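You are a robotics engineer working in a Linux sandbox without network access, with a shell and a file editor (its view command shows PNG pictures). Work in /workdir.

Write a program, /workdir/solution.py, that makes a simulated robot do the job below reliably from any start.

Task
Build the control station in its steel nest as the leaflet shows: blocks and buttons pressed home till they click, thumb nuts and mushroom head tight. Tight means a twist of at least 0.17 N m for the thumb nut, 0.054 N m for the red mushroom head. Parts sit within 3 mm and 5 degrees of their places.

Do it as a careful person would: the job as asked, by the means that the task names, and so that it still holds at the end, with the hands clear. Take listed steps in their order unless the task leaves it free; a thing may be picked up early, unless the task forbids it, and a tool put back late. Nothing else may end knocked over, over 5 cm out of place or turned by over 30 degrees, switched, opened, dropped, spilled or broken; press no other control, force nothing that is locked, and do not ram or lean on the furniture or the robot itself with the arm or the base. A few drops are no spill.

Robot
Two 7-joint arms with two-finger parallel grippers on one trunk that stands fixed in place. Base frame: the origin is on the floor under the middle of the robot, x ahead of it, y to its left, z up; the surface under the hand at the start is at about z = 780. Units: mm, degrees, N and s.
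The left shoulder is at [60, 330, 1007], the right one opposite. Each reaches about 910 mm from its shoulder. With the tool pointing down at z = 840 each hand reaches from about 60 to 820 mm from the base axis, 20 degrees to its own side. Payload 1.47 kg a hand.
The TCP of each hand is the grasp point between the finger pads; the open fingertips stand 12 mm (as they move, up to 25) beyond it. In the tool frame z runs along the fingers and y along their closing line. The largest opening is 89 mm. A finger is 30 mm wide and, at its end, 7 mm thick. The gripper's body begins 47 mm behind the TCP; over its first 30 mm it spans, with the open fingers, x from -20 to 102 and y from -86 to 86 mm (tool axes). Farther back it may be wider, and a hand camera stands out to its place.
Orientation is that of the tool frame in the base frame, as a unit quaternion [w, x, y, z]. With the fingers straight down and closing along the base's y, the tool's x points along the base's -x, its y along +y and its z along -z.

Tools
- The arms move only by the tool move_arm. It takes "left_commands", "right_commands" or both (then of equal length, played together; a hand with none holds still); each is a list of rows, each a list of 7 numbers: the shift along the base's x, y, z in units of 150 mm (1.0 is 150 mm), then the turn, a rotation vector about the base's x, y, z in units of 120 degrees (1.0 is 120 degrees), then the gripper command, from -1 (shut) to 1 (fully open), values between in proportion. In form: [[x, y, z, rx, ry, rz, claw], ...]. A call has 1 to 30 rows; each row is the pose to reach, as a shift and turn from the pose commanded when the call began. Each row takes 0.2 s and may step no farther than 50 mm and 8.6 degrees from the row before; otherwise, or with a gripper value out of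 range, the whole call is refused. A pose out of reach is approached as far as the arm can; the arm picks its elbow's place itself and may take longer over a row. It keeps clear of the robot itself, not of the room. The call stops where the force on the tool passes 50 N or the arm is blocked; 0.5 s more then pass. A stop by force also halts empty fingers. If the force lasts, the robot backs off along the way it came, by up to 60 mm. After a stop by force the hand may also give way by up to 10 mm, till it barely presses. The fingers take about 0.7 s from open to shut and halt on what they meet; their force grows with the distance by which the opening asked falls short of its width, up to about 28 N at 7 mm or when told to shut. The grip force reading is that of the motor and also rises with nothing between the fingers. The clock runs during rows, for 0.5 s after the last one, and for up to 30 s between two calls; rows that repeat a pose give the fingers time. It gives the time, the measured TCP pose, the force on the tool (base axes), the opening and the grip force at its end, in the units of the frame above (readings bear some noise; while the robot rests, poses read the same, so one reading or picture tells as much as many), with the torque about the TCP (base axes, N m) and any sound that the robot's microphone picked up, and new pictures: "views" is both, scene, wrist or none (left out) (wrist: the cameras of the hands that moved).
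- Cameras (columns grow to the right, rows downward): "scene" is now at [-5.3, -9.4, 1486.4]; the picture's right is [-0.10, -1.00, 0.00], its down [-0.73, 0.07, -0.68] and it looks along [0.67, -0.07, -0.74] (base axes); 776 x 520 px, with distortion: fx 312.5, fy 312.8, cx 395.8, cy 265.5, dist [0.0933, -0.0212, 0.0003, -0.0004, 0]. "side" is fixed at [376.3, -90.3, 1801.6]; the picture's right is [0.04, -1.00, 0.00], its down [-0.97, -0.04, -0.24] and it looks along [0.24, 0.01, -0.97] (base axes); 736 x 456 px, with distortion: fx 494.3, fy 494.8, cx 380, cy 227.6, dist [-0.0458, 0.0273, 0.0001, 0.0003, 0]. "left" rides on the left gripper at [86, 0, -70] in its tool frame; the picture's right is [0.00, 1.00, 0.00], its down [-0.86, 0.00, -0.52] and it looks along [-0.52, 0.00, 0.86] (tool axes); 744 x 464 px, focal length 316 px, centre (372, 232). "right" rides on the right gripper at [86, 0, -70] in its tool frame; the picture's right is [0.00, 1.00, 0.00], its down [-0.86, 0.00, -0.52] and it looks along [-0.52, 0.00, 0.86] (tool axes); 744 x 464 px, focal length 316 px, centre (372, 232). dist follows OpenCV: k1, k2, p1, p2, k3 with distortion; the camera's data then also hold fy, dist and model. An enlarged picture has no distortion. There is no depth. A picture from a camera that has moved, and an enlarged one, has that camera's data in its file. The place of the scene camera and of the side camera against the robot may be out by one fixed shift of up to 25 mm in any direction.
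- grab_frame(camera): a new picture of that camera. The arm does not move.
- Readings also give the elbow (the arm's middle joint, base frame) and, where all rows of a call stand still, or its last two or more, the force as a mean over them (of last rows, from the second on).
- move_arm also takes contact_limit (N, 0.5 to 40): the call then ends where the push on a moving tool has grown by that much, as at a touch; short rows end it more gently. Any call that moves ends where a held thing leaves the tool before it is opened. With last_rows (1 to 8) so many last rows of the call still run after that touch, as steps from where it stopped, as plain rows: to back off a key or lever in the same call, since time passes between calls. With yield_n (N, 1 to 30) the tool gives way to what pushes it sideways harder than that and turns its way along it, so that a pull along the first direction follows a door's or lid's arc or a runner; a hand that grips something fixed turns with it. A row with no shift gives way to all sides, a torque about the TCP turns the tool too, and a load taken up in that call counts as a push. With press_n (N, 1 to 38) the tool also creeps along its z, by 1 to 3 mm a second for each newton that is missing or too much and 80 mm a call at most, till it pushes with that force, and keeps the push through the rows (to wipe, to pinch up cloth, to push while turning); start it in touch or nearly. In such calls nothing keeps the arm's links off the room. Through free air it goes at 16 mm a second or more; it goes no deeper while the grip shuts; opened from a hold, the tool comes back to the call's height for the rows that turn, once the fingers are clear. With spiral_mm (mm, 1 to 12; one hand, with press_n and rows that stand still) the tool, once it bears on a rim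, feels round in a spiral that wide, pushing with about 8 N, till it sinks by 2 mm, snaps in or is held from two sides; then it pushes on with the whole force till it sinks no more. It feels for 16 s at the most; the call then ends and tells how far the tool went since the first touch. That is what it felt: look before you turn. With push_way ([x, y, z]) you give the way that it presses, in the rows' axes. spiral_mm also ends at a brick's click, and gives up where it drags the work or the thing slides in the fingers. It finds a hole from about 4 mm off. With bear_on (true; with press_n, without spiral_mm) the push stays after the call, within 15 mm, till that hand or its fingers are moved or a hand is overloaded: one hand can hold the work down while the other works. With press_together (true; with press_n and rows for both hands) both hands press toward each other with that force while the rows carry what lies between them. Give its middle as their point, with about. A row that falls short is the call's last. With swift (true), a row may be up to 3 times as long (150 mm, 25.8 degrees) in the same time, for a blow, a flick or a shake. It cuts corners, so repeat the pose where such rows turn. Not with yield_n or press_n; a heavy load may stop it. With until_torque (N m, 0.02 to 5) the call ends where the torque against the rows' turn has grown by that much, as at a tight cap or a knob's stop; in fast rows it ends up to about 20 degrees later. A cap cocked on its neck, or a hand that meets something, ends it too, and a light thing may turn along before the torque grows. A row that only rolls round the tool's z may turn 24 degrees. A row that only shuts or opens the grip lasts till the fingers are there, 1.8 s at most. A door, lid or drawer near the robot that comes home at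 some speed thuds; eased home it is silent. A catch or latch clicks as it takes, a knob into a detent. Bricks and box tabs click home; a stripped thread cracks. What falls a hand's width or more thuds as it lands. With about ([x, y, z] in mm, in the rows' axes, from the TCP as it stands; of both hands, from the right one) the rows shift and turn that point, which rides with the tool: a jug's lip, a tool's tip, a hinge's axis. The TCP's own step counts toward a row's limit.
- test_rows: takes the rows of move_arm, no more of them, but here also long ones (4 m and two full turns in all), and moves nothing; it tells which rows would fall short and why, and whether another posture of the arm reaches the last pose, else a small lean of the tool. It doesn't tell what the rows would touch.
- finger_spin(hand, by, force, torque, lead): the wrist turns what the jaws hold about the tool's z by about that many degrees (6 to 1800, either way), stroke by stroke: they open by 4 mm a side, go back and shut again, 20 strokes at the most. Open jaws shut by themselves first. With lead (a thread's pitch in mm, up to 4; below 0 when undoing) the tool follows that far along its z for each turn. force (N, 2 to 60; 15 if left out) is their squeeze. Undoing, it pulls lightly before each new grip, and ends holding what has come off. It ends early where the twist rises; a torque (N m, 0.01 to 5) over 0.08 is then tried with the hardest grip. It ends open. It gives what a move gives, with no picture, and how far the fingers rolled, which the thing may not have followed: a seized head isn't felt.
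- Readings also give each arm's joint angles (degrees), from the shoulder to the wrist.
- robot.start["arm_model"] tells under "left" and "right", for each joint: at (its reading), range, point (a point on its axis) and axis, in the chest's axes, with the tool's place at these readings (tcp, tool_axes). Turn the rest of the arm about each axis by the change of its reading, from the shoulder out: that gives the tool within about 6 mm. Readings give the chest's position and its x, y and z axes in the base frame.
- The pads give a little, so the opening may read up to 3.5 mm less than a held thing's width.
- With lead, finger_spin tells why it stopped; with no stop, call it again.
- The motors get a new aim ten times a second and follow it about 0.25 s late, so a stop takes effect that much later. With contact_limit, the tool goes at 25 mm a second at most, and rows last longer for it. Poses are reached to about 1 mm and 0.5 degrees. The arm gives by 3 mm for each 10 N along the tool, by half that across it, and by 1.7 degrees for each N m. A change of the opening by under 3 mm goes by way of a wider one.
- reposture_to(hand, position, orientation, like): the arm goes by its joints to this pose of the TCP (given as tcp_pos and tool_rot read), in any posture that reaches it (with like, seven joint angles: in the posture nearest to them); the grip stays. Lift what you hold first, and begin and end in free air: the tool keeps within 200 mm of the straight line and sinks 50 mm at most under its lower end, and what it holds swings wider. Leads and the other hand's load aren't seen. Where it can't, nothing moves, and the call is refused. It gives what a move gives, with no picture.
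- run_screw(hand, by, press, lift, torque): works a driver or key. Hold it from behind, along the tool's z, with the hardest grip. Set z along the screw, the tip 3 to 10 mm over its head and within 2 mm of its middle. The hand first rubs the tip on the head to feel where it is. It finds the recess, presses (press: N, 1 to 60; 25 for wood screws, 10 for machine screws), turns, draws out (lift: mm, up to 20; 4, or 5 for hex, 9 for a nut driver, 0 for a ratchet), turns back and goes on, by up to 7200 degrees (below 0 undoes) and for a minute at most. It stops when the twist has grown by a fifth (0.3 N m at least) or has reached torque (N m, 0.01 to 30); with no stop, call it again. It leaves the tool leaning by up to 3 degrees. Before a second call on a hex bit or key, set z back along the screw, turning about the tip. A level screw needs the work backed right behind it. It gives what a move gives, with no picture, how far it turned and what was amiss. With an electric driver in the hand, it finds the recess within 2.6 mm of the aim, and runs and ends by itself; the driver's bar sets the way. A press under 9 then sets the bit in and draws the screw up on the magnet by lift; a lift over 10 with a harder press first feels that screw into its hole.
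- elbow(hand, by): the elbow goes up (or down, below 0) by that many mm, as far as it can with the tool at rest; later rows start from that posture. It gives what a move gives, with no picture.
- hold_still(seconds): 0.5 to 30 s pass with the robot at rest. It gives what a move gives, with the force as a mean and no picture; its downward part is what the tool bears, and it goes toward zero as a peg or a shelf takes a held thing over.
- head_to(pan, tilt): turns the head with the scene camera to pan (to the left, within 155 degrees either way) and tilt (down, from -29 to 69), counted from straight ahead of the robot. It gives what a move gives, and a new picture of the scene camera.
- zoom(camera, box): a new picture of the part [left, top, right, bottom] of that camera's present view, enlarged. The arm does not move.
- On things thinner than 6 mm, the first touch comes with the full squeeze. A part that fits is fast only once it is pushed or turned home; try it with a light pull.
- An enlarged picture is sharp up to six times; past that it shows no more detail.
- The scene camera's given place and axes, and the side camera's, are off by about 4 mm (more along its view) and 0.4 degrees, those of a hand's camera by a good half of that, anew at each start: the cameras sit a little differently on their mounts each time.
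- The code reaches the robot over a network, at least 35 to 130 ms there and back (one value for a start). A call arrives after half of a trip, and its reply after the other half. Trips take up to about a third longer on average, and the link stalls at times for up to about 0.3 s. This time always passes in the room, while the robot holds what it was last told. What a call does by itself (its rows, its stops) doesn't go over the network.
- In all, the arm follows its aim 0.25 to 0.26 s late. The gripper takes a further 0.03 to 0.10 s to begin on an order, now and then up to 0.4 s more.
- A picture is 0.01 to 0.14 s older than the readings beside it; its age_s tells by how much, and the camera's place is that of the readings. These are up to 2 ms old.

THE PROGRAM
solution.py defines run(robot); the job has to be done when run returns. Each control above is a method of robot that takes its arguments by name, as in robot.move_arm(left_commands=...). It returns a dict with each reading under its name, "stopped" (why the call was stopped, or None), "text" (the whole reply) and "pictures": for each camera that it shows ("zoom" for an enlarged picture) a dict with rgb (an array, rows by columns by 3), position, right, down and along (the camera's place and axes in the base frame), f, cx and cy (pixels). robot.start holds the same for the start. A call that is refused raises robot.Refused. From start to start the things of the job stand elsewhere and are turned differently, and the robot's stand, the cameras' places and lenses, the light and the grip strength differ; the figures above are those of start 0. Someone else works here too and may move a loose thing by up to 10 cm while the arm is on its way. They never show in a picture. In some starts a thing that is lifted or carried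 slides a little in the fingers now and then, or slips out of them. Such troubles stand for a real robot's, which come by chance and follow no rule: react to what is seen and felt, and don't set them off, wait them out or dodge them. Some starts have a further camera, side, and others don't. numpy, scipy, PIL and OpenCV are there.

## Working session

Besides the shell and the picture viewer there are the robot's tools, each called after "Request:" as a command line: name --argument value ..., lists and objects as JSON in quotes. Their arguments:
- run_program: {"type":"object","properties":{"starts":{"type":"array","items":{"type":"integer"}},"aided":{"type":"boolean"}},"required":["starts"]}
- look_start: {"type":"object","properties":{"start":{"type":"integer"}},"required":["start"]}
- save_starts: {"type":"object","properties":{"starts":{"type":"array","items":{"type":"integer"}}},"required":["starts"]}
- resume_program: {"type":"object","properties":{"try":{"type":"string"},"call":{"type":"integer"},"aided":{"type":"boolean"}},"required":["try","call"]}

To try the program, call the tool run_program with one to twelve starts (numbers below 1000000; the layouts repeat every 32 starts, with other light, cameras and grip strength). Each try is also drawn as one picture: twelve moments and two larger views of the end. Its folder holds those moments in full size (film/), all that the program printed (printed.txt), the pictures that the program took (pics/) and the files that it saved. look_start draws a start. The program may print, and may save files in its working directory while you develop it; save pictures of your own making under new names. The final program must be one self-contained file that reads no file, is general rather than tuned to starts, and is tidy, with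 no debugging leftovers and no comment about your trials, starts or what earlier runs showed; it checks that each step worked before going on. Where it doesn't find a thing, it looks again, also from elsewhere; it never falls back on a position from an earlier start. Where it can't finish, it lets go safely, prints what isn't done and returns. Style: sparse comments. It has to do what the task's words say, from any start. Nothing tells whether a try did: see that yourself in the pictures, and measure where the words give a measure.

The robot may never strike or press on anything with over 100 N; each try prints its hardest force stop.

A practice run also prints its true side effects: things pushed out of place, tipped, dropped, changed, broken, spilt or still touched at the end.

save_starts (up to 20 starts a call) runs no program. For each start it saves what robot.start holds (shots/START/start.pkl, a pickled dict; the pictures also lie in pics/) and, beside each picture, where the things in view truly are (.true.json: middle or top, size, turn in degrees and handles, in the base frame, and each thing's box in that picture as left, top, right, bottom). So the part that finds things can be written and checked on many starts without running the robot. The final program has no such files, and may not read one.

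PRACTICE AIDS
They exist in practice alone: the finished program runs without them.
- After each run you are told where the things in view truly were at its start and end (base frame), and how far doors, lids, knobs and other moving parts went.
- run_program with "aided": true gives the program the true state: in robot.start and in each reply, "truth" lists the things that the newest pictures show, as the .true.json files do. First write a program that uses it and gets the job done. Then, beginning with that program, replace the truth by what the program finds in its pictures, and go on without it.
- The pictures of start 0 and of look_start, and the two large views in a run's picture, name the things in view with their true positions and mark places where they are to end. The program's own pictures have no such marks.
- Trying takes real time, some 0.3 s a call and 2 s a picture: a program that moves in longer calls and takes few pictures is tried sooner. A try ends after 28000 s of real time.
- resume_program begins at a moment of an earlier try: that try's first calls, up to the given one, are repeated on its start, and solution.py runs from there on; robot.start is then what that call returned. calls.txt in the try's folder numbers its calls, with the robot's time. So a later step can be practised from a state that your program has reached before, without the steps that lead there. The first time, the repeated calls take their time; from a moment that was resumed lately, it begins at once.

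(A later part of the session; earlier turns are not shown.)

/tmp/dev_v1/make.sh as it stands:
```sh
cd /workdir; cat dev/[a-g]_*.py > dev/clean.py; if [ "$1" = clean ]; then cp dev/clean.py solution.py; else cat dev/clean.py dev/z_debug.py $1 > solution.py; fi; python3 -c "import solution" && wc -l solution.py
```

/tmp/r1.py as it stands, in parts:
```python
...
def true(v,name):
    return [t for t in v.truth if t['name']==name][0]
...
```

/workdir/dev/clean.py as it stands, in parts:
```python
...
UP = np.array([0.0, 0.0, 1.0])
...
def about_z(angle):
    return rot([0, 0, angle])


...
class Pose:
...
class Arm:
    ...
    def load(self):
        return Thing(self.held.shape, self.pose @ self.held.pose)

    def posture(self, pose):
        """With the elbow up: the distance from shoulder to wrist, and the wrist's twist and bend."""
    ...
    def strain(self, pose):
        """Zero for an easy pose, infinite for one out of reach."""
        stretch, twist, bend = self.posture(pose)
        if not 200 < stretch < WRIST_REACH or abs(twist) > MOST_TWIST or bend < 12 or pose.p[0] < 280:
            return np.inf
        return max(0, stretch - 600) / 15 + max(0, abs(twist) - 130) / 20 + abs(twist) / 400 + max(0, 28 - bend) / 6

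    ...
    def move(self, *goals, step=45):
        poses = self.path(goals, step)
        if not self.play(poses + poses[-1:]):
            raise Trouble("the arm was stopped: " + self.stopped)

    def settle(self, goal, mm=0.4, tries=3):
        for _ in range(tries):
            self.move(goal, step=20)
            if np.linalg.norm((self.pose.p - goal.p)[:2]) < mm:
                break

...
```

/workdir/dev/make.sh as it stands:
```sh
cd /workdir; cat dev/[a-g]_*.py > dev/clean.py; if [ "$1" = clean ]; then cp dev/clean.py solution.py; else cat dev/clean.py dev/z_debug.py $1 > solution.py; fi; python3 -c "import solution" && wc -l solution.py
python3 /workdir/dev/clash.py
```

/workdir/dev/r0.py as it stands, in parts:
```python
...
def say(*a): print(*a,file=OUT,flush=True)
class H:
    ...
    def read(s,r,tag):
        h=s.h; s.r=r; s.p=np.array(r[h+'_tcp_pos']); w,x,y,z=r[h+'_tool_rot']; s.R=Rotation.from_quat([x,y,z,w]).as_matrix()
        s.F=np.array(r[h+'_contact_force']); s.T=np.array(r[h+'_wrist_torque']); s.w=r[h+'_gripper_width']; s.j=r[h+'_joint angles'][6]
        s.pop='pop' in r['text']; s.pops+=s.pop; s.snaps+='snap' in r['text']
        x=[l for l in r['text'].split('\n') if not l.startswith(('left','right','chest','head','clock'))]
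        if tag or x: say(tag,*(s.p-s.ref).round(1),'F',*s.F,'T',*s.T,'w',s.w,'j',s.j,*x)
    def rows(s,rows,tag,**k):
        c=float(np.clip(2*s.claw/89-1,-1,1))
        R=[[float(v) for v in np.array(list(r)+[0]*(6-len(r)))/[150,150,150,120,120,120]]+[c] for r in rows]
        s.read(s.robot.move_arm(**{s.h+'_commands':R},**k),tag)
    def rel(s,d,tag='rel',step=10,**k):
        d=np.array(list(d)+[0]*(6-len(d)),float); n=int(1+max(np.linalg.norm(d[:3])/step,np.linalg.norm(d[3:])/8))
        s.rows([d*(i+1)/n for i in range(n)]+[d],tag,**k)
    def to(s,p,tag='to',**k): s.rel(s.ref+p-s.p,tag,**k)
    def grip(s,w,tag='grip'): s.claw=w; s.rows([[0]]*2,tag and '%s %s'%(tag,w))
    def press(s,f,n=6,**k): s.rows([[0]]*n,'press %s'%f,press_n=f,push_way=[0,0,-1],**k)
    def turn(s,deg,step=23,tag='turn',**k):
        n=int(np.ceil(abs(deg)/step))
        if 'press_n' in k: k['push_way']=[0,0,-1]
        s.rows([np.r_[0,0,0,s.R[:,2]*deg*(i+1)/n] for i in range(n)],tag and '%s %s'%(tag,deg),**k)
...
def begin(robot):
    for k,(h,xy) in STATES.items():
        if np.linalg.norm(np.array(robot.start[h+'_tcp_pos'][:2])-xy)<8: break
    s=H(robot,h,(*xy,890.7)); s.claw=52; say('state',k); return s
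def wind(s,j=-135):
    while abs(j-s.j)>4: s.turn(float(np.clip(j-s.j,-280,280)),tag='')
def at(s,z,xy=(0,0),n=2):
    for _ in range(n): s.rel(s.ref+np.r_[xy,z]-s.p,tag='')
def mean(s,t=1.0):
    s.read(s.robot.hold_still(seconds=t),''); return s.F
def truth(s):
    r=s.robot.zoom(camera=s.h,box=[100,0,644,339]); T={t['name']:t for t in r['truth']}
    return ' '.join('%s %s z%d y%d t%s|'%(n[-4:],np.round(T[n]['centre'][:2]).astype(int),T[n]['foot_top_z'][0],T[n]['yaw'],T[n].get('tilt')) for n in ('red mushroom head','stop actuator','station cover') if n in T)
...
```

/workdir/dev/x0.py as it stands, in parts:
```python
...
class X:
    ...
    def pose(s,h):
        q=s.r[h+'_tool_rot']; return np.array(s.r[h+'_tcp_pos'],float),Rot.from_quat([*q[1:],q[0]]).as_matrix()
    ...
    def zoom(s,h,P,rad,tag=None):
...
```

```bash
cd /workdir; cat dev/a_base.py; sed -n 1,277p dev/b_shapes.py
```

```text
"""Builds the control station in its nest, guided by the two hand cameras."""
from collections import Counter
from functools import lru_cache
from itertools import groupby, islice, product
from operator import itemgetter

import cv2
import numpy as np
from scipy import ndimage
from scipy.spatial import KDTree
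from scipy.spatial.transform import Rotation

UP = np.array([0.0, 0.0, 1.0])
TOOL_DOWN = np.diag([-1.0, 1.0, -1.0])
first = itemgetter(0)


def vec(*values):
    return np.array(values, float)


def unit(v):
    return v / np.maximum(np.linalg.norm(v, axis=-1, keepdims=True), 1e-9)


def rot(rotvec):
    return Rotation.from_rotvec(rotvec, degrees=True).as_matrix()


def rotvec_of(R):
    return Rotation.from_matrix(R).as_rotvec(degrees=True)


def about_z(angle):
    return rot([0, 0, angle])


def wrap(angle, period=360):
    return (angle + period / 2) % period - period / 2


def bearing(v):
    return np.degrees(np.arctan2(v[1], v[0]))


def angle_between(a, b):
    return np.degrees(np.arccos(np.clip(a @ b, -1, 1)))


class Pose:
    def __init__(self, p=(0, 0, 0), R=np.eye(3)):
        self.p, self.R = np.array(p, float), R

    def __matmul__(self, other):
        return Pose(self(other.p), self.R @ other.R)

    def __call__(self, points):
        return np.asarray(points, float) @ self.R.T + self.p

    def inverse(self):
        return Pose(-self.R.T @ self.p, self.R.T)

    def shifted(self, by):
        return Pose(self.p + by, self.R)

    def raised(self, by):
        return self.shifted(by * UP)

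    def at_height(self, z):
        return self.raised(z - self.p[2])

    def near(self, other, mm, degrees):
        return np.linalg.norm(self.p - other.p) < mm and np.linalg.norm(rotvec_of(self.R @ other.R.T)) < degrees

    @property
    def yaw(self):
        return bearing(self.R[:, 0])

    @property
    def tilt(self):
        return angle_between(self.R[:, 2], UP)


def upright(p, yaw=0):
    return Pose(p, about_z(yaw))


def tool_pose(p, yaw, lean=0):
    """Fingers down; the hand camera looks toward yaw, and lean swings the fingers the other way."""
    return Pose(p, about_z(yaw) @ TOOL_DOWN @ rot([0, lean, 0]))


def tool_yaw(pose):
    return bearing(pose.R[:, 1]) - 90


class Trouble(Exception):
    pass


FULL_OPENING = 89.0
ROW_UNITS = vec(150, 150, 150, 120, 120, 120)
WRIST_REACH, WRIST_BEHIND, WRIST_ASIDE, MOST_TWIST = 636, 247, 76, 160
CAMERA = Pose([85.7, 0, -70], np.array([[0, -0.8562, -0.5167], [1, 0, 0], [0, -0.5167, 0.8562]]))
FOCAL, PICTURE = 316.2, vec(744, 464)


def tip_reach(opening):
    return np.interp(opening, [0, 20, 29, 40, 56, 72, 89], [25, 25.4, 25.1, 24.3, 22, 18.3, 12.2])


# ---------------------------------------------------------------- shapes

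RED, GREEN, BLUE, YELLOW, BRASS, BLACK, STEEL, PALE, SLATE, WOOD, PLAIN = range(11)
LYING = np.array([[0.0, 0, 1], [1, 0, 0], [0, 1, 0]])


def spaced(low, high, step):
    count = max(1, int(round((high - low) / step)))
    return low + (np.arange(count) + 0.5) * (high - low) / count


def rim(radius, step):
    a = spaced(0, 2 * np.pi, min(step / max(radius, 1), 0.5))
    return np.c_[np.cos(a), np.sin(a), 0 * a]


class Shape:
    """A union of convex solids, with sample points along its edges and on its coloured faces."""

    def __init__(self, name, step=2.0, symmetry=1):
        self.name, self.step, self.symmetry = name, step, symmetry
        self.solids, self.cones, self.marks = [], [], set()
        self.edges, self.skin = np.zeros((0, 6)), np.zeros((0, 7))

    def add_edges(self, points, tangents):
        self.edges = np.r_[self.edges, np.c_[points, np.broadcast_to(tangents, points.shape)]]

    def add_skin(self, points, normals, colour):
        rows = np.c_[points, np.broadcast_to(normals, points.shape), np.full(len(points), colour)]
        self.skin = np.r_[self.skin, rows]

    def line(self, a, b):
        a, b = vec(*a), vec(*b)
        length = np.linalg.norm(b - a)
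        if length > 3:
            self.add_edges(a + np.outer(spaced(1, length - 1, self.step), unit(b - a)), unit(b - a))

    def rectangle(self, xs, ys, z):
        for i in (0, 1):
            self.line((xs[0], ys[i], z), (xs[1], ys[i], z))
            self.line((xs[i], ys[0], z), (xs[i], ys[1], z))

    def circle(self, x, y, z, radius, axes=np.eye(3)):
        out = rim(radius, min(self.step, 3))
        self.add_edges((out * radius + (x, y, z)) @ axes.T, np.cross(UP, out) @ axes.T)

    def slab(self, xs, ys, zs, colour, bevel=0.25, outline=True):
        low, high = np.sort([xs, ys, zs]).T.astype(float)
        self.solids.append(np.c_[np.r_[np.eye(3), -np.eye(3)], np.r_[high, -low]])
        for axis, (side, level) in product(range(3), ((-1, low), (1, high))):
            ticks = [[level[k]] if k == axis else spaced(low[k], high[k], self.step) for k in range(3)]
            self.add_skin(vec(*product(*ticks)), side * np.eye(3)[axis], colour)
        if outline:
            xs, ys, zs = zip(low + bevel, high - bevel)
            for z in zs:
                self.rectangle(xs, ys, z)
            for x, y in product(xs, ys):
                self.line((x, y, zs[0]), (x, y, zs[1]))

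    def cone(self, zs, radii, colour, at=(0, 0), rings=(0, 1), axes=np.eye(3)):
        slope, foot = (radii[0] - radii[-1]) / (zs[1] - zs[0]), vec(*at, zs[0])
        sides = unit(rim(1, np.pi / 12) + slope * UP)
        offsets = sides @ foot + 0.99 * radii[0] / np.hypot(1, slope)
        self.solids.append(np.c_[np.r_[sides, [UP, -UP]] @ axes.T, np.r_[offsets, zs[1], -zs[0]]])
        self.cones.append((foot, zs[1] - zs[0], radii[0], slope, axes))
        for z in spaced(*zs, self.step):
            radius = np.interp(z, zs, (radii[0], radii[-1]))
            out = rim(radius, self.step)
            self.add_skin((out * radius + (*at, z)) @ axes.T, unit(out + slope * UP) @ axes.T, colour)
        for end, radius in ((0, radii[0]), (1, radii[-1])):
            for r in spaced(0, radius, self.step):
                self.add_skin((rim(r, self.step) * r + (*at, zs[end])) @ axes.T, (2 * end - 1) * axes[:, 2], colour)
            if end in rings:
                self.circle(*at, zs[end], radius, axes)

    def paint(self, z, inside, colour):
        x, y, height = self.skin[:, :3].T
        self.skin[(abs(height - z) < 0.3) & inside(x, y), 6] = colour
        self.marks.add(colour)

    def spot(self, x0, y0, z, radius, colour=PLAIN):
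        self.paint(z, lambda x, y: np.hypot(x - x0, y - y0) < radius, colour)
        self.circle(x0, y0, z, radius)

    def label(self, xs, ys, z, colour):
        self.paint(z, lambda x, y: (xs[0] < x) & (x < xs[1]) & (ys[0] < y) & (y < ys[1]), colour)
        self.rectangle(xs, ys, z)

    def finish(self, key, sides=()):
        """Key is the colour that sets it off; sides are the other ways it can come to rest."""
        self.key = key
        self.skin = self.skin[~self.hides(self.skin[:, :3] + 0.6 * self.skin[:, 3:6], None)]
        self.cloud = np.r_[self.skin[:, :3], self.edges[:, :3]]
        self.low, self.high = self.cloud.min(0), self.cloud.max(0)
        self.middle, self.radius = (self.low + self.high) / 2, np.linalg.norm(self.high - self.low) / 2
        self.corners = vec(*product(*zip(self.low, self.high)))
        self.large, self.rests = self.radius > 50, [np.eye(3)] + [rot(side) for side in sides]
        return self

    def resting(self, turn):
        """Its pose when turned so and set down with its middle over the origin."""
        pose = Pose(-turn @ self.middle, turn)
        return pose.raised(-pose(self.cloud)[:, 2].min())

    def hides(self, points, eye):
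        """Which points are hidden from the eye by the solids, or with no eye, lie inside them."""
        hidden = np.zeros(len(points), bool)
        rays = None if eye is None else unit(eye - points)
        for planes in self.solids:
            room = planes[:, 3] - 0.45 - points @ planes[:, :3].T
            if eye is None:
                hidden |= (room > 0).all(1)
                continue
            rate = rays @ planes[:, :3].T + 1e-9
            leave = np.where(rate > 0, room / rate, 1e9).min(1)
            hidden |= leave > np.where(rate < 0, room / rate, 0).max(1).clip(0)
        return hidden

    def outline(self, eye):
        """The edge samples together with the contours of the cones as seen from the eye."""
        found = [self.edges]
        for foot, height, radius, slope, axes in self.cones:
            e = eye @ axes - foot
            cosine = (radius - slope * e[2]) / max(np.hypot(e[0], e[1]), 1e-6)
            for side in (-1, 1) if abs(cosine) < 1 else ():
                out = about_z(bearing(e) + side * np.degrees(np.arccos(cosine)))[:, 0]
                along = UP - slope * out
                points = foot + radius * out + np.outer(spaced(0, height, self.step), along)
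                found.append(np.c_[points @ axes.T, np.tile(axes @ unit(along), (len(points), 1))])
        return np.hsplit(np.vstack(found), 2)


PLACES = {GREEN: -42, BLUE: 0, RED: 42}
BLOCK_LENGTHS = {GREEN: 27, BLUE: 22, RED: 32}
STUDS = (-80, 80)
ON_SIDE, ON_END, OTHER_END, ON_HEAD = (90, 0, 0), (0, 90, 0), (0, -90, 0), (180, 0, 0)


def nest_shape():
    s = Shape("nest", 4)
    s.slab((-115, 115), (-50, 50), (0, 10), STEEL, outline=False)
    for side in (-1, 1):
        s.slab((-115, 115), (31 * side, 50 * side), (10, 18), STEEL, outline=False)
        s.slab((98 * side, 115 * side), (-31, 31), (10, 18), STEEL, outline=False)
    s.rectangle((-114.8, 114.8), (-49.8, 49.8), 17.8)
    s.rectangle((-115, 115), (-50, 50), 0.3)
    s.paint(18, lambda x, y: (abs(x) < 50) & (y < -33), PLAIN)
    s.label((55, 105), (-46, -34), 18, RED)
    s.label((-105, -55), (-46, -34), 18, GREEN)
    return s.finish(STEEL)


def tray_shape(name, colour, holders=()):
    s = Shape(name, 4, symmetry=1 if holders else 2)
    s.slab((-137, 137), (-114.5, 114.5), (0, 4), colour, outline=False)
    for side in (-1, 1):
        s.slab((-140, 140), (114.5 * side, 117.5 * side), (0, 14), colour, outline=False)
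        s.slab((137 * side, 140 * side), (-114.5, 114.5), (0, 14), colour, outline=False)
        for inset in (0.2, 2.8):
            s.line((-125, (117.5 - inset) * side, 13.7), (125, (117.5 - inset) * side, 13.7))
            s.line(((140 - inset) * side, -102, 13.7), ((140 - inset) * side, 102, 13.7))
    for at, radius in product(holders, (11.7, 15.6)):
        s.circle(*at, 10, radius)
    return s.finish(colour)


def box_shape():
    s = Shape("box", 3)
    s.slab((-95, 95), (-28, 28), (0, 4), PALE, outline=False)
    for side in (-1, 1):
        s.slab((-95, 95), (25 * side, 28 * side), (4, 30), PALE, outline=False)
        s.slab((92 * side, 95 * side), (-7.5, 7.5), (4, 13), PALE, outline=False)
        for y, z in ((27.8, 29.8), (25.1, 29.9), (27.8, 0.3)):
            s.line((-92, y * side, z), (92, y * side, z))
        for half in (-1, 1):
            s.slab((92 * side, 95 * side), (7.5 * half, 25 * half), (4, 30), PALE, outline=False)
            for x, z in ((94.8, 29.8), (92.1, 29.9), (94.8, 0.3)):
                s.line((x * side, 10 * half, z), (x * side, 25 * half, z))
        s.cone((4, 29.5), (5.4,), PALE, at=(80 * side, 0), rings=(1,))
        s.cone((29.5, 64), (3,), PLAIN, at=(80 * side, 0), rings=())
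        s.cone((64, 66), (3, 2), PLAIN, at=(80 * side, 0), rings=(1,))
    for colour, x in PLACES.items():
        half = BLOCK_LENGTHS[colour] / 2
        for side in (-1, 1):
            s.slab((x + 10.5 * side, x + 13.4 * side), (-half - 3.4, half + 3.4), (4, 11), colour, outline=False)
            s.slab((x - 10.5, x + 10.5), ((half + 0.5) * side, (half + 3.4) * side), (4, 11), colour, outline=False)
        s.rectangle((x - 13.4, x + 13.4), (-half - 3.4, half + 3.4), 11)
        s.marks.add(colour)
    return s.finish(PALE)


def cover_shape():
    s = Shape("cover", 3)
    s.slab((-95, 95), (-28, 28), (0, 22), YELLOW, bevel=0.4)
    s.skin[s.skin[:, 1] < -27.9, 6] = PLAIN
    for colour, x in PLACES.items():
        s.spot(x, 0, 22, 18.3, colour)
        s.spot(x, 0, 22, 12)
    for x in STUDS:
        s.spot(x, 0, 22, 3.25)
    return s.finish(YELLOW)


def block_shape(name, colour):
    s, half = Shape(name, symmetry=2), BLOCK_LENGTHS[colour] / 2
    s.slab((-10, 10), (-half, half), (0, 23.5), BLACK)
    s.slab((-10, 10), (-half, half), (23.5, 32), colour)
    s.slab((-3.4, 3.4), (-3.4, 3.4), (32, 35), BLACK)
    for side in (-1, 1):
        s.cone((32, 33), (2.2,), PLAIN, at=(0, side * (half - 4.3)), rings=(1,))
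    return s.finish(colour, (ON_SIDE, ON_END, ON_HEAD))


def gland_shape():
    s = Shape("gland")
    s.slab((-16, -13.2), (-10, 10), (0, 20), BLACK)
    s.slab((-13.2, -9.15), (-7, 7), (3, 17), BLACK)
    s.slab((-9.15, 6.3), (-10, 10), (0, 20), BLACK)
    s.cone((6.3, 11.8), (8.5,), STEEL, at=(0, 10), rings=(), axes=LYING)
    s.cone((11.8, 16), (8.5, 6.1), STEEL, at=(0, 10), rings=(1,), axes=LYING)
    return s.finish(BLACK, (ON_END, OTHER_END))


def nut_shape():
    s = Shape("thumb nut", symmetry=0)
    s.cone((0, 4), (7,), BRASS, rings=())
    s.cone((4, 16), (12.05,), BRASS)
    s.spot(0, 0, 16, 3.3)
    return s.finish(BRASS, (ON_SIDE, ON_HEAD))


def button_shape(name, key, *tiers):
    s = Shape(name, symmetry=0)
    s.cone((0, 10), (11,), BLACK, rings=())
    for zs, radii, colour, rings in tiers:
        s.cone(zs, radii, colour, rings=rings)
    return s.finish(key, (ON_SIDE, ON_HEAD))


def mushroom_shape():
    s = Shape("mushroom head", symmetry=0)
    s.cone((0, 8.3), (9,), RED, rings=())
    s.cone((8.3, 18.2), (19.9,), RED)
    s.cone((18.2, 22), (19, 6), RED, rings=())
    return s.finish(RED, (ON_SIDE, ON_HEAD))


@lru_cache(None)
def finger_shape(opening):
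    s, half, tip = Shape("fingers"), opening / 2, tip_reach(opening)
    for side in (-1, 1):
        s.slab((-14.5, 15), (half * side, (half + 7) * side), (tip - 38, tip - 1.5), BLACK, outline=False)
        s.slab((-8, 8), ((half + 7) * side, (half + 13) * side), (tip - 45, tip - 11), BLACK, outline=False)
        s.slab((-14, 14), (half * side, (half + 20) * side), (tip - 70, tip - 38), BLACK, outline=False)
        s.line((15, (half + 7.95) * side, tip - 35), (15, (half + 7.95) * side, tip - 3))
        s.line((15, (half + 2) * side, tip - 1.57), (15, (half + 8) * side, tip - 1.57))
        s.line((-12, half * side, tip - 1.56), (12, half * side, tip - 1.56))
        s.line((-14.43, half * side, tip - 34), (-14.43, half * side, tip - 3))
        s.line((8, (half + 13.75) * side, tip - 37), (8, (half + 13.75) * side, tip - 13))
    return s.finish(BLACK)


NEST, BOX, COVER = nest_shape(), box_shape(), cover_shape()
GLAND, NUT, MUSHROOM = gland_shape(), nut_shape(), mushroom_shape()
TRAYS = [tray_shape("housing tray", SLATE), tray_shape("button tray", PALE, ((0, 0), (0, 72), (85, 0)))]
BLOCKS = {GREEN: block_shape("green contact block", GREEN),
          BLUE: block_shape("blue lamp block", BLUE),
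          RED: block_shape("red contact block", RED)}
BUTTONS = {GREEN: button_shape("run button", GREEN, ((10, 21.2), (14.3,), PLAIN, (0, 1)),
                               ((21.2, 25.3), (11.3,), GREEN, (0, 1))),
           BLUE: button_shape("pilot lens", BLUE, ((10, 20), (14.4,), BLACK, (0,)),
                              ((20, 25), (13.1,), BLUE, (0,)), ((25, 29), (13.1, 8.9), BLUE, (0,))),
           RED: button_shape("stop actuator", BLACK, ((10, 24), (14.3,), BLACK, (0, 1)),
                             ((24, 28), (8.9,), RED, (0, 1)), ((28, 37), (4,), PLAIN, (0,)),
                             ((37, 38), (4, 3), PLAIN, (1,)))}
```

```bash
cd /workdir; cat dev/f_plan.py
```

```text
# ---------------------------------------------------------------- grips and paths

HOVER, LEAST_GAP = 55, 0.8


class Grip:
    """A way to hold a shape, given by the pose of the pads' ends in the shape's frame."""

    def __init__(self, ends, width, play, cost):
        self.pose = ends @ Pose([0, 0, -tip_reach(width)])
        self.width, self.opening, self.cost = width, width + play, cost
        self.centred = not ends.p[:2].any() and ends.tilt > 149


def grips(width, turns, asides, heights, leans=(0, 12, 22, 30), plays=(12, 7), cost=0):
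    """Grips from above in all combinations; the earlier a choice is listed, the better."""
    return [Grip(tool_pose(about_z(turn % 180) @ [aside, 0, height], turn, lean), width, play,
                 cost + abs(aside - asides[0]) / np.ptp(asides) * 2 + 1.5 * heights.index(height) + lean / 8 + k / 2)
            for turn, aside, height, lean, (k, play) in product(turns, asides, heights, leans, enumerate(plays))]


def righting_grips(width, turns, point):
    """Slanted grips round a point, with which a fallen part can be given a quarter turn."""
    return [Grip(tool_pose(point, turn, lean) @ Pose([aside, 0, depth]), width, play, 10 + abs(aside) / 7 - depth / 4)
            for turn, lean, aside, depth, play in product(turns, (58, 66, -24, -32, 148, 156), (0, -7, 7), (7, 3), (12, 7))]


GRIPS = {BOX: grips(56, (0, 180), (0, -20, 20, -40, 40), (13, 18, 23.5), (0, 12, 22), plays=(16, 8)),
         COVER: grips(56, (0, 180), (0, -20, 20, -40, 40), (6, 12, 15.5), (0, 12, 22), plays=(16, 8)),
         GLAND: grips(20, (0, 180), (9, 12, 0), (6, 11.5, 15)) + righting_grips(20, (0, 180), (0, 0, 10))
         + grips(32, (90, 270), (0, -8, 8), (6, 11.5), cost=14),
         NUT: grips(24, (0,), (0, -7, 7), (5, 8, 11.5)) + righting_grips(24, (0,), (0, 0, 10)),
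         MUSHROOM: grips(40, (0,), (0, -7, 7), (7, 11.5)) + righting_grips(40, (0,), (0, 0, 13)),
         **{shape: grips(29, (0,), (0, -8, 8), (13.5, 16, 9)) + righting_grips(29, (0,), (0, 0, 16))
            for shape in BUTTONS.values()},
         **{shape: grips(20, (90,), (0, -6, 6, -12, 12), (16, 21, 25)) + righting_grips(20, (90,), (0, 0, 18))
            + grips(BLOCK_LENGTHS[colour], (0,), (0, -8, 8), (16, 21, 25), cost=1)
            + righting_grips(BLOCK_LENGTHS[colour], (0,), (0, 0, 18)) for colour, shape in BLOCKS.items()}}


def spins(shape):
    count = shape.symmetry or 24
    return [Pose(R=about_z(360 * k / count)) for k in range(count)]


def hand_boxes(opening, width):
    """Low and high corners, in the tool frame, of one side of the hand as it closes from opening to width."""
    tip, half = tip_reach(width), opening / 2
    boxes = vec((-15, 15, width / 2, half + 8, tip), (-8, 8, width / 2, half + 14, tip - 10),
                (-14, 14, 0, half + 16, tip - 38), (-14, 14, 0, half + 52, tip - 55),
                (-28, 28, 0, 56 + opening / 3, -45), (0, 103, 0, 22, -55), (-55, 55, 0, 60, -77))
    return np.c_[boxes[:, [0, 2]], np.full(len(boxes), -250)], boxes[:, [1, 3, 4]]


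def gap(points, low, high):
    outside = np.maximum(np.maximum(low - points[:, None], points[:, None] - high), 0)
    return np.sqrt((outside ** 2).sum(-1).min(initial=1e4))


class Room:
    """The obstacles as they are now, but for one thing."""

    def __init__(self, bench, without=None):
        self.bench, self.points = bench, bench.obstacles(without)
        self.tree = KDTree(self.points[:, :2])

    def near(self, pose, radius):
        return self.points[self.tree.query_ball_point(pose.p[:2], radius)]

    def for_hand(self, tool, opening, width):
        low, high = hand_boxes(opening, width)
        rise = np.minimum(low * tool.R[2], high * tool.R[2])
        lowest = tool.p[2] + (rise[:, 0] + rise[:, 2] - high[:, 1] * abs(tool.R[2, 1])).min()
        points = self.near(tool, 135 + 150 * np.hypot(*tool.R[2, :2]))
        local = tool.inverse()(points[points[:, 2] > lowest - 15])
        local[:, 1] = abs(local[:, 1])
        slim = (local[:, 0] < 30) & (local[:, 0] > -30) & (local[:, 1] < high[0, 1] + 25)
        return min(gap(local[slim | (local[:, 2] < -15)], low, high), lowest - self.bench.floor(tool.p), 15)

    def for_load(self, shape, pose):
        points = self.near(Pose(pose(shape.middle)), shape.radius + 20)
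        return gap(pose.inverse()(points), shape.low, shape.high)

    def for_arm(self, arm, tool):
        if arm.held:
            return min(self.for_hand(tool, arm.width, arm.width), self.for_load(arm.held.shape, tool @ arm.held.pose))
        return self.for_hand(tool, max(arm.claw, arm.width), min(arm.claw, arm.width))

    def lifted(self, arm, tool):
        return next((tool.raised(z) for z in range(0, 200, 10) if self.for_arm(arm, tool.raised(z)) > 8), tool)

    def crowding(self, tool, grip):
        """How tight it is for the hand here, and on its way down."""
        room = self.for_hand(tool, grip.opening, grip.width)
        if room > LEAST_GAP and tool.R[2, 2] > -0.99:
            room = min(room, *[self.for_hand(tool.raised(z), grip.opening, grip.width) for z in (15, 35)])
        return max(0, 6 / room - 1) if room > LEAST_GAP else np.inf


def effort(arm, tool):
    """The arm's strain here and on its way down; the fingers must close along the level."""
    return max(arm.strain(tool), arm.strain(tool.raised(HOVER))) if abs(tool.R[2, 1]) < 0.45 else np.inf


class Site:
    """A pose of a shape, with the best spin of each grip there."""

    def __init__(self, room, shape, pose):
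        self.room, self.shape, self.pose, self.known = room, shape, pose, {}

    def best(self, arm, grip):
        if (arm, grip) not in self.known:
            tools = [(self.pose @ spin @ grip.pose, spin) for spin in spins(self.shape)]
            found = np.inf, None
            for cost, tool, spin in sorted(((effort(arm, tool), tool, spin) for tool, spin in tools), key=first):
                if cost < found[0] - 0.3:
                    found = min(found, (cost + self.room.crowding(tool, grip), spin), key=first)
            self.known[arm, grip] = found
        return self.known[arm, grip]


class Transfer:
    def __init__(self, cost, arm, grip, source, goal):
        self.cost, self.arm, self.grip = cost, arm, grip
        self.pick_spin, self.goal_spin = source.best(arm, grip)[1], goal.best(arm, grip)[1]
        self.goal = goal.pose @ self.goal_spin


def best_transfer(arms, source, goal, limit=np.inf):
    found = None
    for grip in sorted(GRIPS[source.shape], key=lambda grip: grip.cost):
        for arm in arms:
            cost = grip.cost + 2 * arm.tried[grip]
            for site in (source, goal):
                cost += site.best(arm, grip)[0] if cost < limit else 0
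            if cost < limit:
                found, limit = Transfer(cost, arm, grip, source, goal), cost
    return found


def free_spots(room, shape, near, rests):
    """Poses on bare bench, the handiest first."""
    bare = room.bench.bare
    bare = bare[bare[:, 2] > min(shape.radius, 40) + 6]
    spare = np.minimum(bare[:, 2] + 15, room.tree.query(bare[:, :2])[0]) - min(shape.radius, 40)
    merit = np.linalg.norm(bare[:, :2] - near[:2], axis=1) - 6 * spare.clip(max=50) + 2 * (400 - bare[:, 0]).clip(0)
    chosen = []
    for x, y, _ in bare[spare > 15][np.argsort(merit[spare > 15])]:
        if all(np.hypot(x - a, y - b) > 55 for a, b in chosen):
            chosen.append((x, y))
            for rest, yaw in product(rests, (90, 0, 45, 135, 270, 180) if shape.symmetry or rests[0][2, 2] < 1 else (0,)):
                pose = upright([x, y, room.bench.height], yaw) @ shape.resting(rest)
                if room.for_load(shape, pose) > 12:
                    yield pose


def route(arm, room, goal):
    """Way points to the goal, as low as keeps the hand and its load clear."""
    start = arm.aim

    def drawn_in(pose):
        out = (pose.p - arm.shoulder) * [1, 1, 0]
        return pose.shifted(-unit(out) * np.clip(np.linalg.norm(out) - 520, 0, 160))

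    hanging = start.p[2] - (start @ arm.held.pose)(arm.held.shape.cloud)[:, 2].min() if arm.held else 26
    reach = max(WRIST_REACH, arm.posture(start)[0], arm.posture(goal)[0]) + 4
    options = []
    for z in max(room.bench.height + 44 + hanging, min(start.p[2], goal.p[2])) + vec(0, 15, 30, 50, 75, 110, 160):
        up, over = start.at_height(max(z, start.p[2])), goal.at_height(max(z, goal.p[2]))
        for ways in ([up, over], [up, drawn_in(up), drawn_in(over), over]):
            poses = arm.path(ways, 20, 10)[len(arm.path([up], 20, 10)) - 1:]
            if all(arm.posture(pose)[0] < reach for pose in poses):
                options.append((min(room.for_arm(arm, pose) for pose in poses), ways + [goal]))
                if options[-1][0] > 12:
                    return options[-1][1]
    gap_left, ways = max(options, key=first, default=(0, None))
    if gap_left < LEAST_GAP:
        raise Trouble("there is no clear way")
    return ways
```

```bash
cd /workdir; sh dev/make.sh clean; cat > /tmp/slant.py <<'EOF'
def slant_pose(axis,heading,beta,r0,z,flip):
    d=about_z(heading)[:,0]; b=np.radians(beta)
    tz=np.sin(b)*d-np.cos(b)*UP; ty=(-np.cos(b)*d-np.sin(b)*UP)*flip
    R=np.c_[np.cross(ty,tz),ty,tz]
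    return Pose(np.r_[axis,z]-r0*d-R@[0,52*flip,11.5],R)
def shot(robot,cam,box,name):
    from PIL import Image
    Image.fromarray(robot.zoom(camera=cam,box=box)['pictures']['zoom']['rgb']).save(name)
def slant(robot,s,heading,beta,r0,hand='left'):
    a=Arm(robot,hand); a.read(robot.hold_still(seconds=0.5))
    P=lambda r,z,f:slant_pose(s.ref[:2],heading,beta,r,z,f)
    say('strain',[(a.strain(P(r0,856,f)),np.round(a.posture(P(r0,856,f)))) for f in (1,-1)])
    f=min((1,-1),key=lambda f:a.strain(P(r0,856,f)))
    a.move(P(60,1000,f)); a.move(P(40,880,f)); a.move(P(30,860,f),step=10); a.settle(P(r0,860,f))
    say('at',(a.pose.p-P(r0,856,f).p).round(1),a.force,a.stopped)
    t=H(robot,hand,P(r0,856,f).p); t.claw=89; t.read(robot.hold_still(seconds=0.5),'')
    for F in (3,8,12,16,20,25):
        t.press(F,6)
        if t.snaps: break
    say(truth(s)); shot(robot,'right',[150,0,594,277],'a.png')
    t.press(1); t.rel([0,0,3]); t.rel(-about_z(heading)[:,0]*25); say(truth(s))
EOF
cat > /tmp/x.py <<'EOF'
def run(robot):
    s=begin(robot); at(s,6.5)
    s.read(robot.finger_spin(hand=s.h,by=700,force=4,torque=0.06,lead=1.25),'spin'); say(truth(s))
    if not s.pops:
        s.read(robot.finger_spin(hand=s.h,by=700,force=4,torque=0.06,lead=1.25),'spin'); say(truth(s))
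    if not s.pops:
        s.grip(0); s.rel([0.7,0.7,0]); s.rel([-1.4,-1.4,0]); s.rel([0.7,0.7,0])
    s.grip(60); at(s,60,n=1); wind(s,0); at(s,90,(60,-130),n=1)
    slant(robot,s,-24,55,12.5)
EOF
cat dev/clean.py dev/r0.py /tmp/slant.py /tmp/x.py > solution.py
```

```text
1779 solution.py
twice: []
undefined: set()
```

Request:
resume_program --try "033_start11" --call 550 --aided true

```text
start 11: the program ran to its end; ended at 916 s after 26 calls; force stops 0; side effects: none; picture: runs/038_start11/film.png
truly, at the start (base frame, mm): steel nest middle [434.0, 127.0, 789.0], turned 66.0 degrees; station box middle [490.0, 415.0, 817.0], turned -90.0 degrees; cable gland middle [653.0, 407.0, 794.0], turned 2.0 degrees; cable gland middle [743.0, 40.0, 790.0], turned 38.0 degrees; station cover middle [580.0, 415.0, 795.0], turned -90.0 degrees; green contact block middle [509.0, -109.0, 801.0], turned 161.0 degrees; blue lamp block middle [640.0, -90.0, 801.0], turned -68.0 degrees; red contact block middle [659.0, 96.0, 797.0], turned -144.0 degrees; thumb nut middle [601.0, 221.0, 788.0], turned 60.0 degrees; thumb nut middle [648.0, 152.0, 788.0], turned 124.0 degrees; green run button middle [558.0, -240.0, 797.0], turned 0.0 degrees; blue pilot lens middle [662.0, 36.0, 794.0], turned 76.0 degrees; stop actuator middle [585.0, 59.0, 799.0], turned 76.0 degrees; red mushroom head middle [465.0, -185.0, 795.0], turned 117.0 degrees; button tray middle [558.0, -155.0, 787.0], turned -90.0 degrees; orange wooden block middle [478.0, -375.0, 802.0], turned -8.0 degrees
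truly, at the end (base frame, mm): steel nest middle [434.0, 127.0, 789.0], turned 66.0 degrees; station box middle [434.0, 127.0, 823.0], turned 67.0 degrees; cable gland middle [475.0, 223.0, 810.0], turned 67.0 degrees; cable gland middle [392.0, 31.0, 810.0], turned -113.0 degrees; station cover middle [435.0, 127.0, 831.0], turned 66.0 degrees; thumb nut middle [466.0, 200.0, 850.0], turned 28.0 degrees; thumb nut middle [402.0, 53.0, 850.0], turned 82.0 degrees; green run button middle [418.0, 89.0, 845.0], turned 37.0 degrees; blue pilot lens middle [435.0, 127.0, 847.0], turned 21.0 degrees; stop actuator middle [451.0, 166.0, 851.0], turned 85.0 degrees; red mushroom head middle [451.0, 166.0, 879.0], turned 108.0 degrees; button tray middle [558.0, -155.0, 787.0], turned -90.0 degrees; housing tray middle [558.0, 415.0, 787.0], turned -90.0 degrees; target sheet middle [774.0, 166.0, 780.0]; control station leaflet middle [883.0, 75.0, 913.0], turned -90.0 degrees; yellow wooden block middle [710.0, -265.0, 797.0], turned 22.0 degrees
```

```bash
cd /workdir; cat runs/$(ls runs | tail -1)/log.txt | cut -c1-200
```

```text
start 1.8 1.5 59.3 F 0.6 0.5 -0.1 T -0.02 -0.05 -0.01 w 51.7 j 9.2 2.94 times; it has an f, cx and cy of its own
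state 11
spin -0.6 -0.1 6.7 F -1.2 0.0 0.3 T 0.04 0.05 0.0 w 39.6 j 66.4 heard: pop fingers rolled: 60.0 strokes: 1 stopped: it has come off its thread and is still held
head [452 164] z867 y108 t0| ator [452 164] z832 y85 t0| over [435 127] z820 y66 t0|
grip 60 -0.5 -0.1 6.7 F 0.1 -0.3 0.2 T 0.05 0.0 -0.03 w 59.7 j 65.4
strain [(inf, array([ 234., -169.,    2.])), (inf, array([234.,  11.,   2.]))]
at [ 0.3 -0.6  4.1] [-0.2 -0.2 -1.1] 
start -128.8 268.8 184.6 F 0.2 -0.8 0.2 T 0.0 0.02 -0.01 w 40.3 j 69.6 2.94 times; it has an f, cx and cy of its own
press 3 0.2 0.2 -0.9 F 0.2 0.1 0.1 T 0.05 0.06 0.0 w 88.8 j -85.6
press 8 -0.3 0.3 -10.5 F -2.2 0.3 2.7 T 0.04 0.09 0.03 w 88.8 j -90.1
press 12 -1.4 0.6 -21.8 F -6.3 1.2 6.4 T 0.11 0.2 0.01 w 86.6 j -94.6 heard: snap
head [453 165] z868 y108 t0| ator [452 165] z832 y84 t0| over [435 127] z820 y66 t0|
press 1 -1.4 0.4 -16.3 F -3.7 2.8 5.1 T 0.08 0.16 0.01 w 88.1 j -92.5
rel -0.6 0.3 -13.9 F -3.5 1.8 3.5 T 0.08 0.13 0.01 w 88.3 j -91.4
rel -22.7 10.2 -14.4 F 0.8 -0.7 0.4 T -0.01 -0.01 -0.03 w 88.8 j -88.2
head [451 166] z868 y108 t0| ator [451 166] z832 y85 t0| over [435 127] z820 y66 t0|
```

View /workdir/runs/038_start11/a.png

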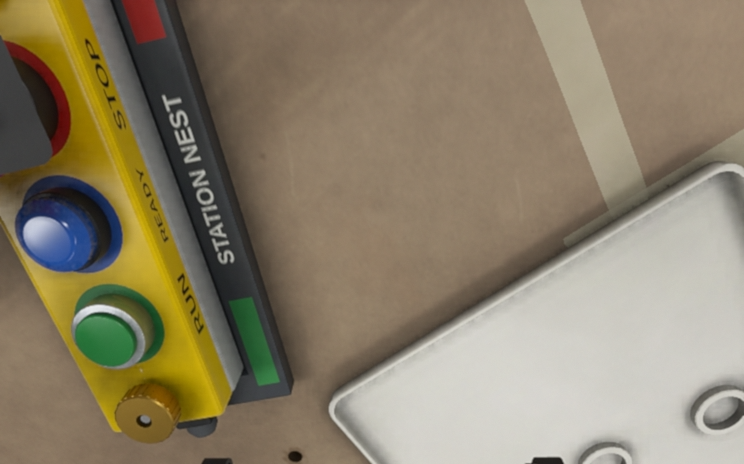

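View /workdir/runs/038_start11/film.png

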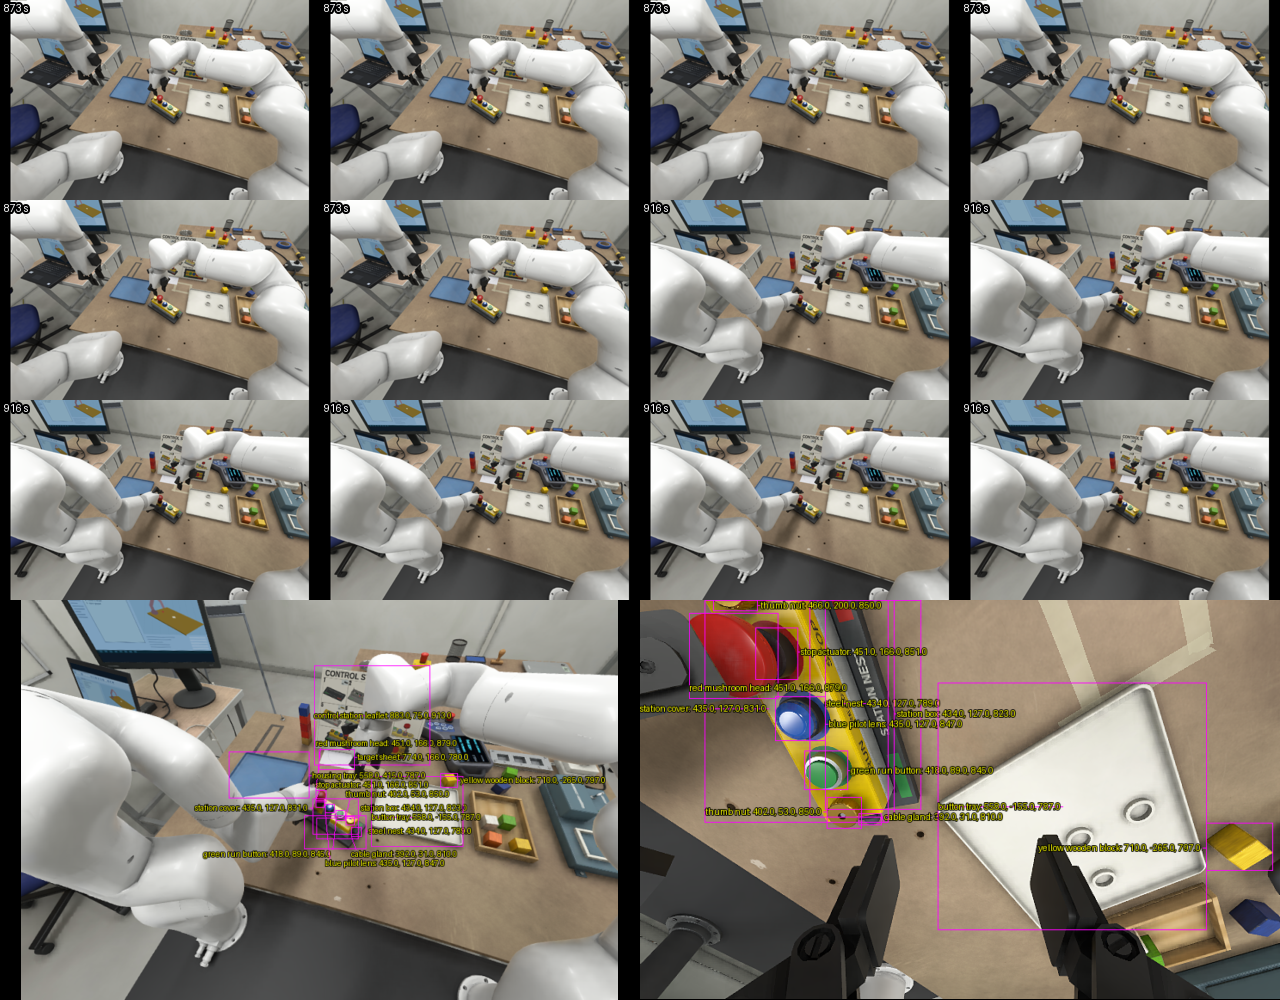

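```bash
cd /workdir; sed -n '58,120p' runs/029_start4/log.txt | cut -c1-140; python3 - <<'EOF'
import json,glob,numpy as np
for s in range(16):
    for f in glob.glob(f'/workdir/shots/{s}/pics/*.true.json'):
        T=json.load(open(f)); T=T if isinstance(T,list) else T.get('things',T)
        n=[t for t in T if t['name']=='steel nest']
        if n:
            c=np.array(n[0]['centre'][:2]); y=n[0]['yaw']; print(s,c,y,(c+42*np.array([np.cos(np.radians(y)),np.sin(np.radians(y))])).round()); break
EOF
```

```text
   TRUE over [443  27] z820 y-82 t0 | ator [449 -15] z832 y-51 t0 | head [449 -15] z860 y125 t0 |
grip 38.7 0.5 0.1 0.0 F -0.3 -1.3 0.3 T 0.01 0.03 -0.04 w 39.8 j -94.7
turn 10 0.5 -0.3 0.0 F 1.0 -1.1 -0.3 T -0.02 0.03 0.04 w 39.8 j -85.3
turn 10 -0.1 0.0 0.0 F -0.3 0.2 0.5 T -0.03 -0.03 -0.03 w 39.8 j -75.3
turn 10 0.6 0.2 0.1 F -0.9 0.2 0.0 T -0.02 -0.01 0.0 w 40.0 j -65.4
turn 10 0.2 0.6 0.1 F -0.9 0.1 -0.3 T 0.01 0.01 0.06 w 40.0 j -55.7
   TRUE over [443  27] z820 y-81 t0 | ator [450 -15] z832 y-54 t0 | head [450 -15] z860 y118 t0 |
grip 38.2 0.2 0.6 0.1 F -1.1 0.1 0.3 T -0.03 0.0 0.02 w 40.1 j -55.2
turn 10 0.3 0.2 0.1 F 0.2 -0.3 -0.3 T 0.01 -0.04 0.02 w 39.7 j -46.0
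turn 10 0.0 0.7 0.1 F -1.4 0.9 0.9 T -0.01 -0.03 0.02 w 40.0 j -35.9
turn 10 -0.2 -0.4 -0.2 F 0.0 1.1 0.2 T -0.01 0.01 0.04 w 39.9 j -26.1
turn 10 -0.4 -0.1 -0.5 F -0.7 1.7 0.4 T 0.03 0.01 0.05 w 40.1 j -16.5
   TRUE over [443  26] z820 y-81 t0 | ator [449 -16] z832 y-61 t0 | head [449 -16] z860 y109 t0 |
grip 37.5 0.6 0.1 -0.2 F 0.0 -0.7 -0.5 T -0.04 -0.01 0.04 w 39.9 j -16.3
turn 10 0.5 0.0 -0.6 F 0.2 -0.4 -0.8 T -0.02 -0.02 0.0 w 39.7 j -6.5
turn 10 0.6 0.3 -0.7 F 0.3 0.0 0.6 T 0.01 0.02 0.06 w 39.7 j 3.6
turn 10 0.7 0.1 -0.6 F -0.6 0.7 0.2 T -0.05 0.02 0.05 w 39.7 j 13.4
turn 10 0.9 1.2 0.1 F 0.1 0.3 -0.1 T 0.03 -0.03 0.07 w 39.7 j 23.3
   TRUE over [443  26] z820 y-81 t0 | ator [449 -16] z832 y-73 t0 | head [449 -16] z860 y98 t0 |
grip 36 -0.1 -0.2 -0.1 F -1.1 0.1 0.0 T -0.03 -0.03 -0.01 w 39.7 j 23.1
turn 10 0.0 -0.3 -0.1 F 0.0 0.9 0.8 T 0.02 -0.02 0.06 w 39.8 j 32.9
turn 10 -0.1 -0.3 -0.1 F 0.3 0.0 0.5 T 0.01 0.02 0.05 w 39.8 j 42.3
turn 10 0.0 -0.3 0.0 F -0.4 0.4 -0.1 T -0.03 -0.02 0.03 w 39.2 j 52.6
turn 10 -0.3 -0.2 -0.1 F -0.4 -0.4 -0.9 T 0.03 0.01 0.04 w 39.6 j 62.0
   TRUE over [443  26] z820 y-82 t0 | ator [449 -15] z832 y-87 t0 | head [449 -15] z860 y84 t0 |
0 [690. -20.] -91.0 [689. -62.]
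1 [572.  29.] -88.0 [573. -13.]
2 [483.  15.] -174.0 [441.  11.]
3 [575. 133.] -94.0 [572.  91.]
4 [443.  27.] -81.0 [450. -14.]
5 [650. -30.] -89.0 [651. -72.]
6 [563. 130.] -90.0 [563.  88.]
7 [500. 174.] -137.0 [469. 145.]
8 [555. 143.] -16.0 [595. 131.]
9 [471. 204.] 176.0 [429. 207.]
10 [583. 184.] -177.0 [541. 182.]
11 [434. 127.] 66.0 [451. 165.]
12 [458.  70.] -2.0 [500.  69.]
13 [505. -10.] -16.0 [545. -22.]
14 [563. 130.] -90.0 [563.  88.]
15 [563.  80.] -90.0 [563.  38.]
```

```bash
cd /workdir; cat > /tmp/x.py <<'EOF'
def run(robot):
    s=begin(robot); wind(s,0); s.grip(30,'')
    x,y=s.R[:,0].copy(),s.R[:,1].copy(); x[2]=y[2]=0
    def P(side,pen,h): return -y*(20+15+7.5-pen)+x*side+UP*(860+h+18.2-6+25-s.ref[2])
    s.to(P(0,-4,40)); s.to(P(0,-4,7.5)); s.to(P(0,-2,7.5))
    for pen in (-1,0,1,2,3,4,5):
        s.to(P(0,pen,7.5),tag=''); F=mean(s,2); say(pen,((s.p-s.ref-P(0,0,7.5))@s.R).round(1),(s.R.T@F).round(1),s.w)
    s.to(P(0,-3,7.5)); say(truth(s))
    sign=np.sign(np.cross(-y,x)[2])*-1
    for k in range(4):
        h=7.5-k*1.3; rows=[]
        for i in range(5):
            rows+=[P(-12*sign,-3,h),P(-12*sign,2.5,h),P(0,2.5,h),P(12*sign,2.5,h),P(12*sign,-3,h),P(12*sign,-3,h)]
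        s.rows([r+s.ref-s.p for r in rows],'strokes'); say(truth(s))
        if s.pops: break
EOF
cat dev/clean.py dev/r0.py /tmp/slant.py /tmp/x.py > solution.py
```

```text
(no output)
```

Request:
resume_program --try "033_start11" --call 550 --aided true

```text
start 11: the program ran to its end; ended at 913 s after 23 calls; force stops 0; side effects: cs head is still touched; picture: runs/039_start11/film.png
truly, at the start (base frame, mm): steel nest middle [434.0, 127.0, 789.0], turned 66.0 degrees; station box middle [490.0, 415.0, 817.0], turned -90.0 degrees; cable gland middle [653.0, 407.0, 794.0], turned 2.0 degrees; cable gland middle [743.0, 40.0, 790.0], turned 38.0 degrees; station cover middle [580.0, 415.0, 795.0], turned -90.0 degrees; green contact block middle [509.0, -109.0, 801.0], turned 161.0 degrees; blue lamp block middle [640.0, -90.0, 801.0], turned -68.0 degrees; red contact block middle [659.0, 96.0, 797.0], turned -144.0 degrees; thumb nut middle [601.0, 221.0, 788.0], turned 60.0 degrees; thumb nut middle [648.0, 152.0, 788.0], turned 124.0 degrees; green run button middle [558.0, -240.0, 797.0], turned 0.0 degrees; blue pilot lens middle [662.0, 36.0, 794.0], turned 76.0 degrees; stop actuator middle [585.0, 59.0, 799.0], turned 76.0 degrees; red mushroom head middle [465.0, -185.0, 795.0], turned 117.0 degrees; button tray middle [558.0, -155.0, 787.0], turned -90.0 degrees; orange wooden block middle [478.0, -375.0, 802.0], turned -8.0 degrees
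truly, at the end (base frame, mm): steel nest middle [434.0, 127.0, 789.0], turned 66.0 degrees; station box middle [434.0, 126.0, 823.0], turned 66.0 degrees; cable gland middle [476.0, 222.0, 810.0], turned 66.0 degrees; cable gland middle [393.0, 31.0, 810.0], turned -114.0 degrees; station cover middle [435.0, 127.0, 831.0], turned 66.0 degrees; thumb nut middle [467.0, 200.0, 850.0], turned 28.0 degrees; thumb nut middle [402.0, 53.0, 850.0], turned 82.0 degrees; green run button middle [418.0, 89.0, 845.0], turned 37.0 degrees; blue pilot lens middle [435.0, 127.0, 847.0], turned 21.0 degrees; stop actuator middle [452.0, 165.0, 853.0], turned 75.0 degrees; red mushroom head middle [453.0, 164.0, 880.0], turned 129.0 degrees; housing tray middle [558.0, 415.0, 787.0], turned -90.0 degrees; target sheet middle [774.0, 166.0, 780.0]; button tray middle [558.0, -155.0, 787.0], turned -90.0 degrees; red wooden block middle [816.0, 329.0, 902.0], turned -6.0 degrees; red wooden block middle [816.0, 329.0, 867.0], turned -8.0 degrees
```

```bash
cd /workdir; cat runs/$(ls runs | tail -1)/log.txt | cut -c1-200
```

```text
start 1.8 1.5 59.3 F 0.6 0.5 -0.1 T -0.02 -0.05 -0.01 w 51.7 j 9.2 2.94 times; it has an f, cx and cy of its own
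state 11
to -41.8 22.1 46.9 F 0.2 -0.2 -0.2 T 0.04 -0.03 -0.01 w 29.3 j 5.5
to -39.3 22.8 14.4 F 1.2 0.2 -0.1 T 0.01 -0.05 0.02 w 29.3 j 5.9
to -39.3 22.7 14.5 F -0.7 0.1 0.8 T -0.04 -0.03 0.02 w 29.3 j 5.9
-1 [ 0.  -0.8 -0.4] [-0.  -2.6 -2.1] 29.1
0 [ 0.5 -0.4 -0.3] [-1.  -2.6 -4.4] 29.1
1 [-0.1  0.5 -0.3] [ 1.7 -2.2 -3.1] 29.5
2 [-0.6  2.3 -0.3] [ 1.1 -2.  -2.4] 29.5
3 [-0.4  4.4 -0.1] [-2.8 -2.  -3.7] 29.8
4 [-0.3  4.3 -0.1] [-0.9 -3.1 -3.4] 29.8
5 [1.4 4.7 0. ] [-0.8 -1.  -4.3] 29.8
to -38.7 22.6 14.2 F 0.3 0.5 4.1 T -0.07 -0.07 0.0 w 29.1 j 6.0
head [452 165] z868 y168 t0| ator [452 165] z832 y97 t0| over [435 127] z820 y66 t0|
strokes -34.9 31.8 12.0 F -0.3 -0.5 -0.7 T 0.0 0.01 -0.02 w 29.6 j 5.7 heard: pop
head [453 164] z868 y129 t2| ator [452 165] z833 y75 t2| over [435 127] z820 y66 t0|
```

```bash
cd /workdir; cat > /tmp/x.py <<'EOF'
def run(robot):
    s=begin(robot); at(s,32,n=1); s.grip(0,''); wind(s); z=23.5; f=1.2
    for k in range(11):
        at(s,z+1.5,n=1); s.press(f,5); s.turn(280,press_n=f); z=s.p[2]-s.ref[2]
        s.rel([0,0,4],''); wind(s)
        if k%2==0 or s.pops: say(truth(s))
        if s.pops: return
    s.grip(50,''); at(s,0); s.grip(37.5); s.turn(30,step=10); s.grip(50); say(truth(s))
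    for k in range(5):
        at(s,0); s.grip(37.5,''); s.turn(30,step=10,until_torque=0.08); s.turn(20,step=10); s.grip(50,''); say(truth(s))
        if s.pops: return
EOF
cat dev/clean.py dev/r0.py /tmp/slant.py /tmp/x.py > solution.py
```

```text
(no output)
```

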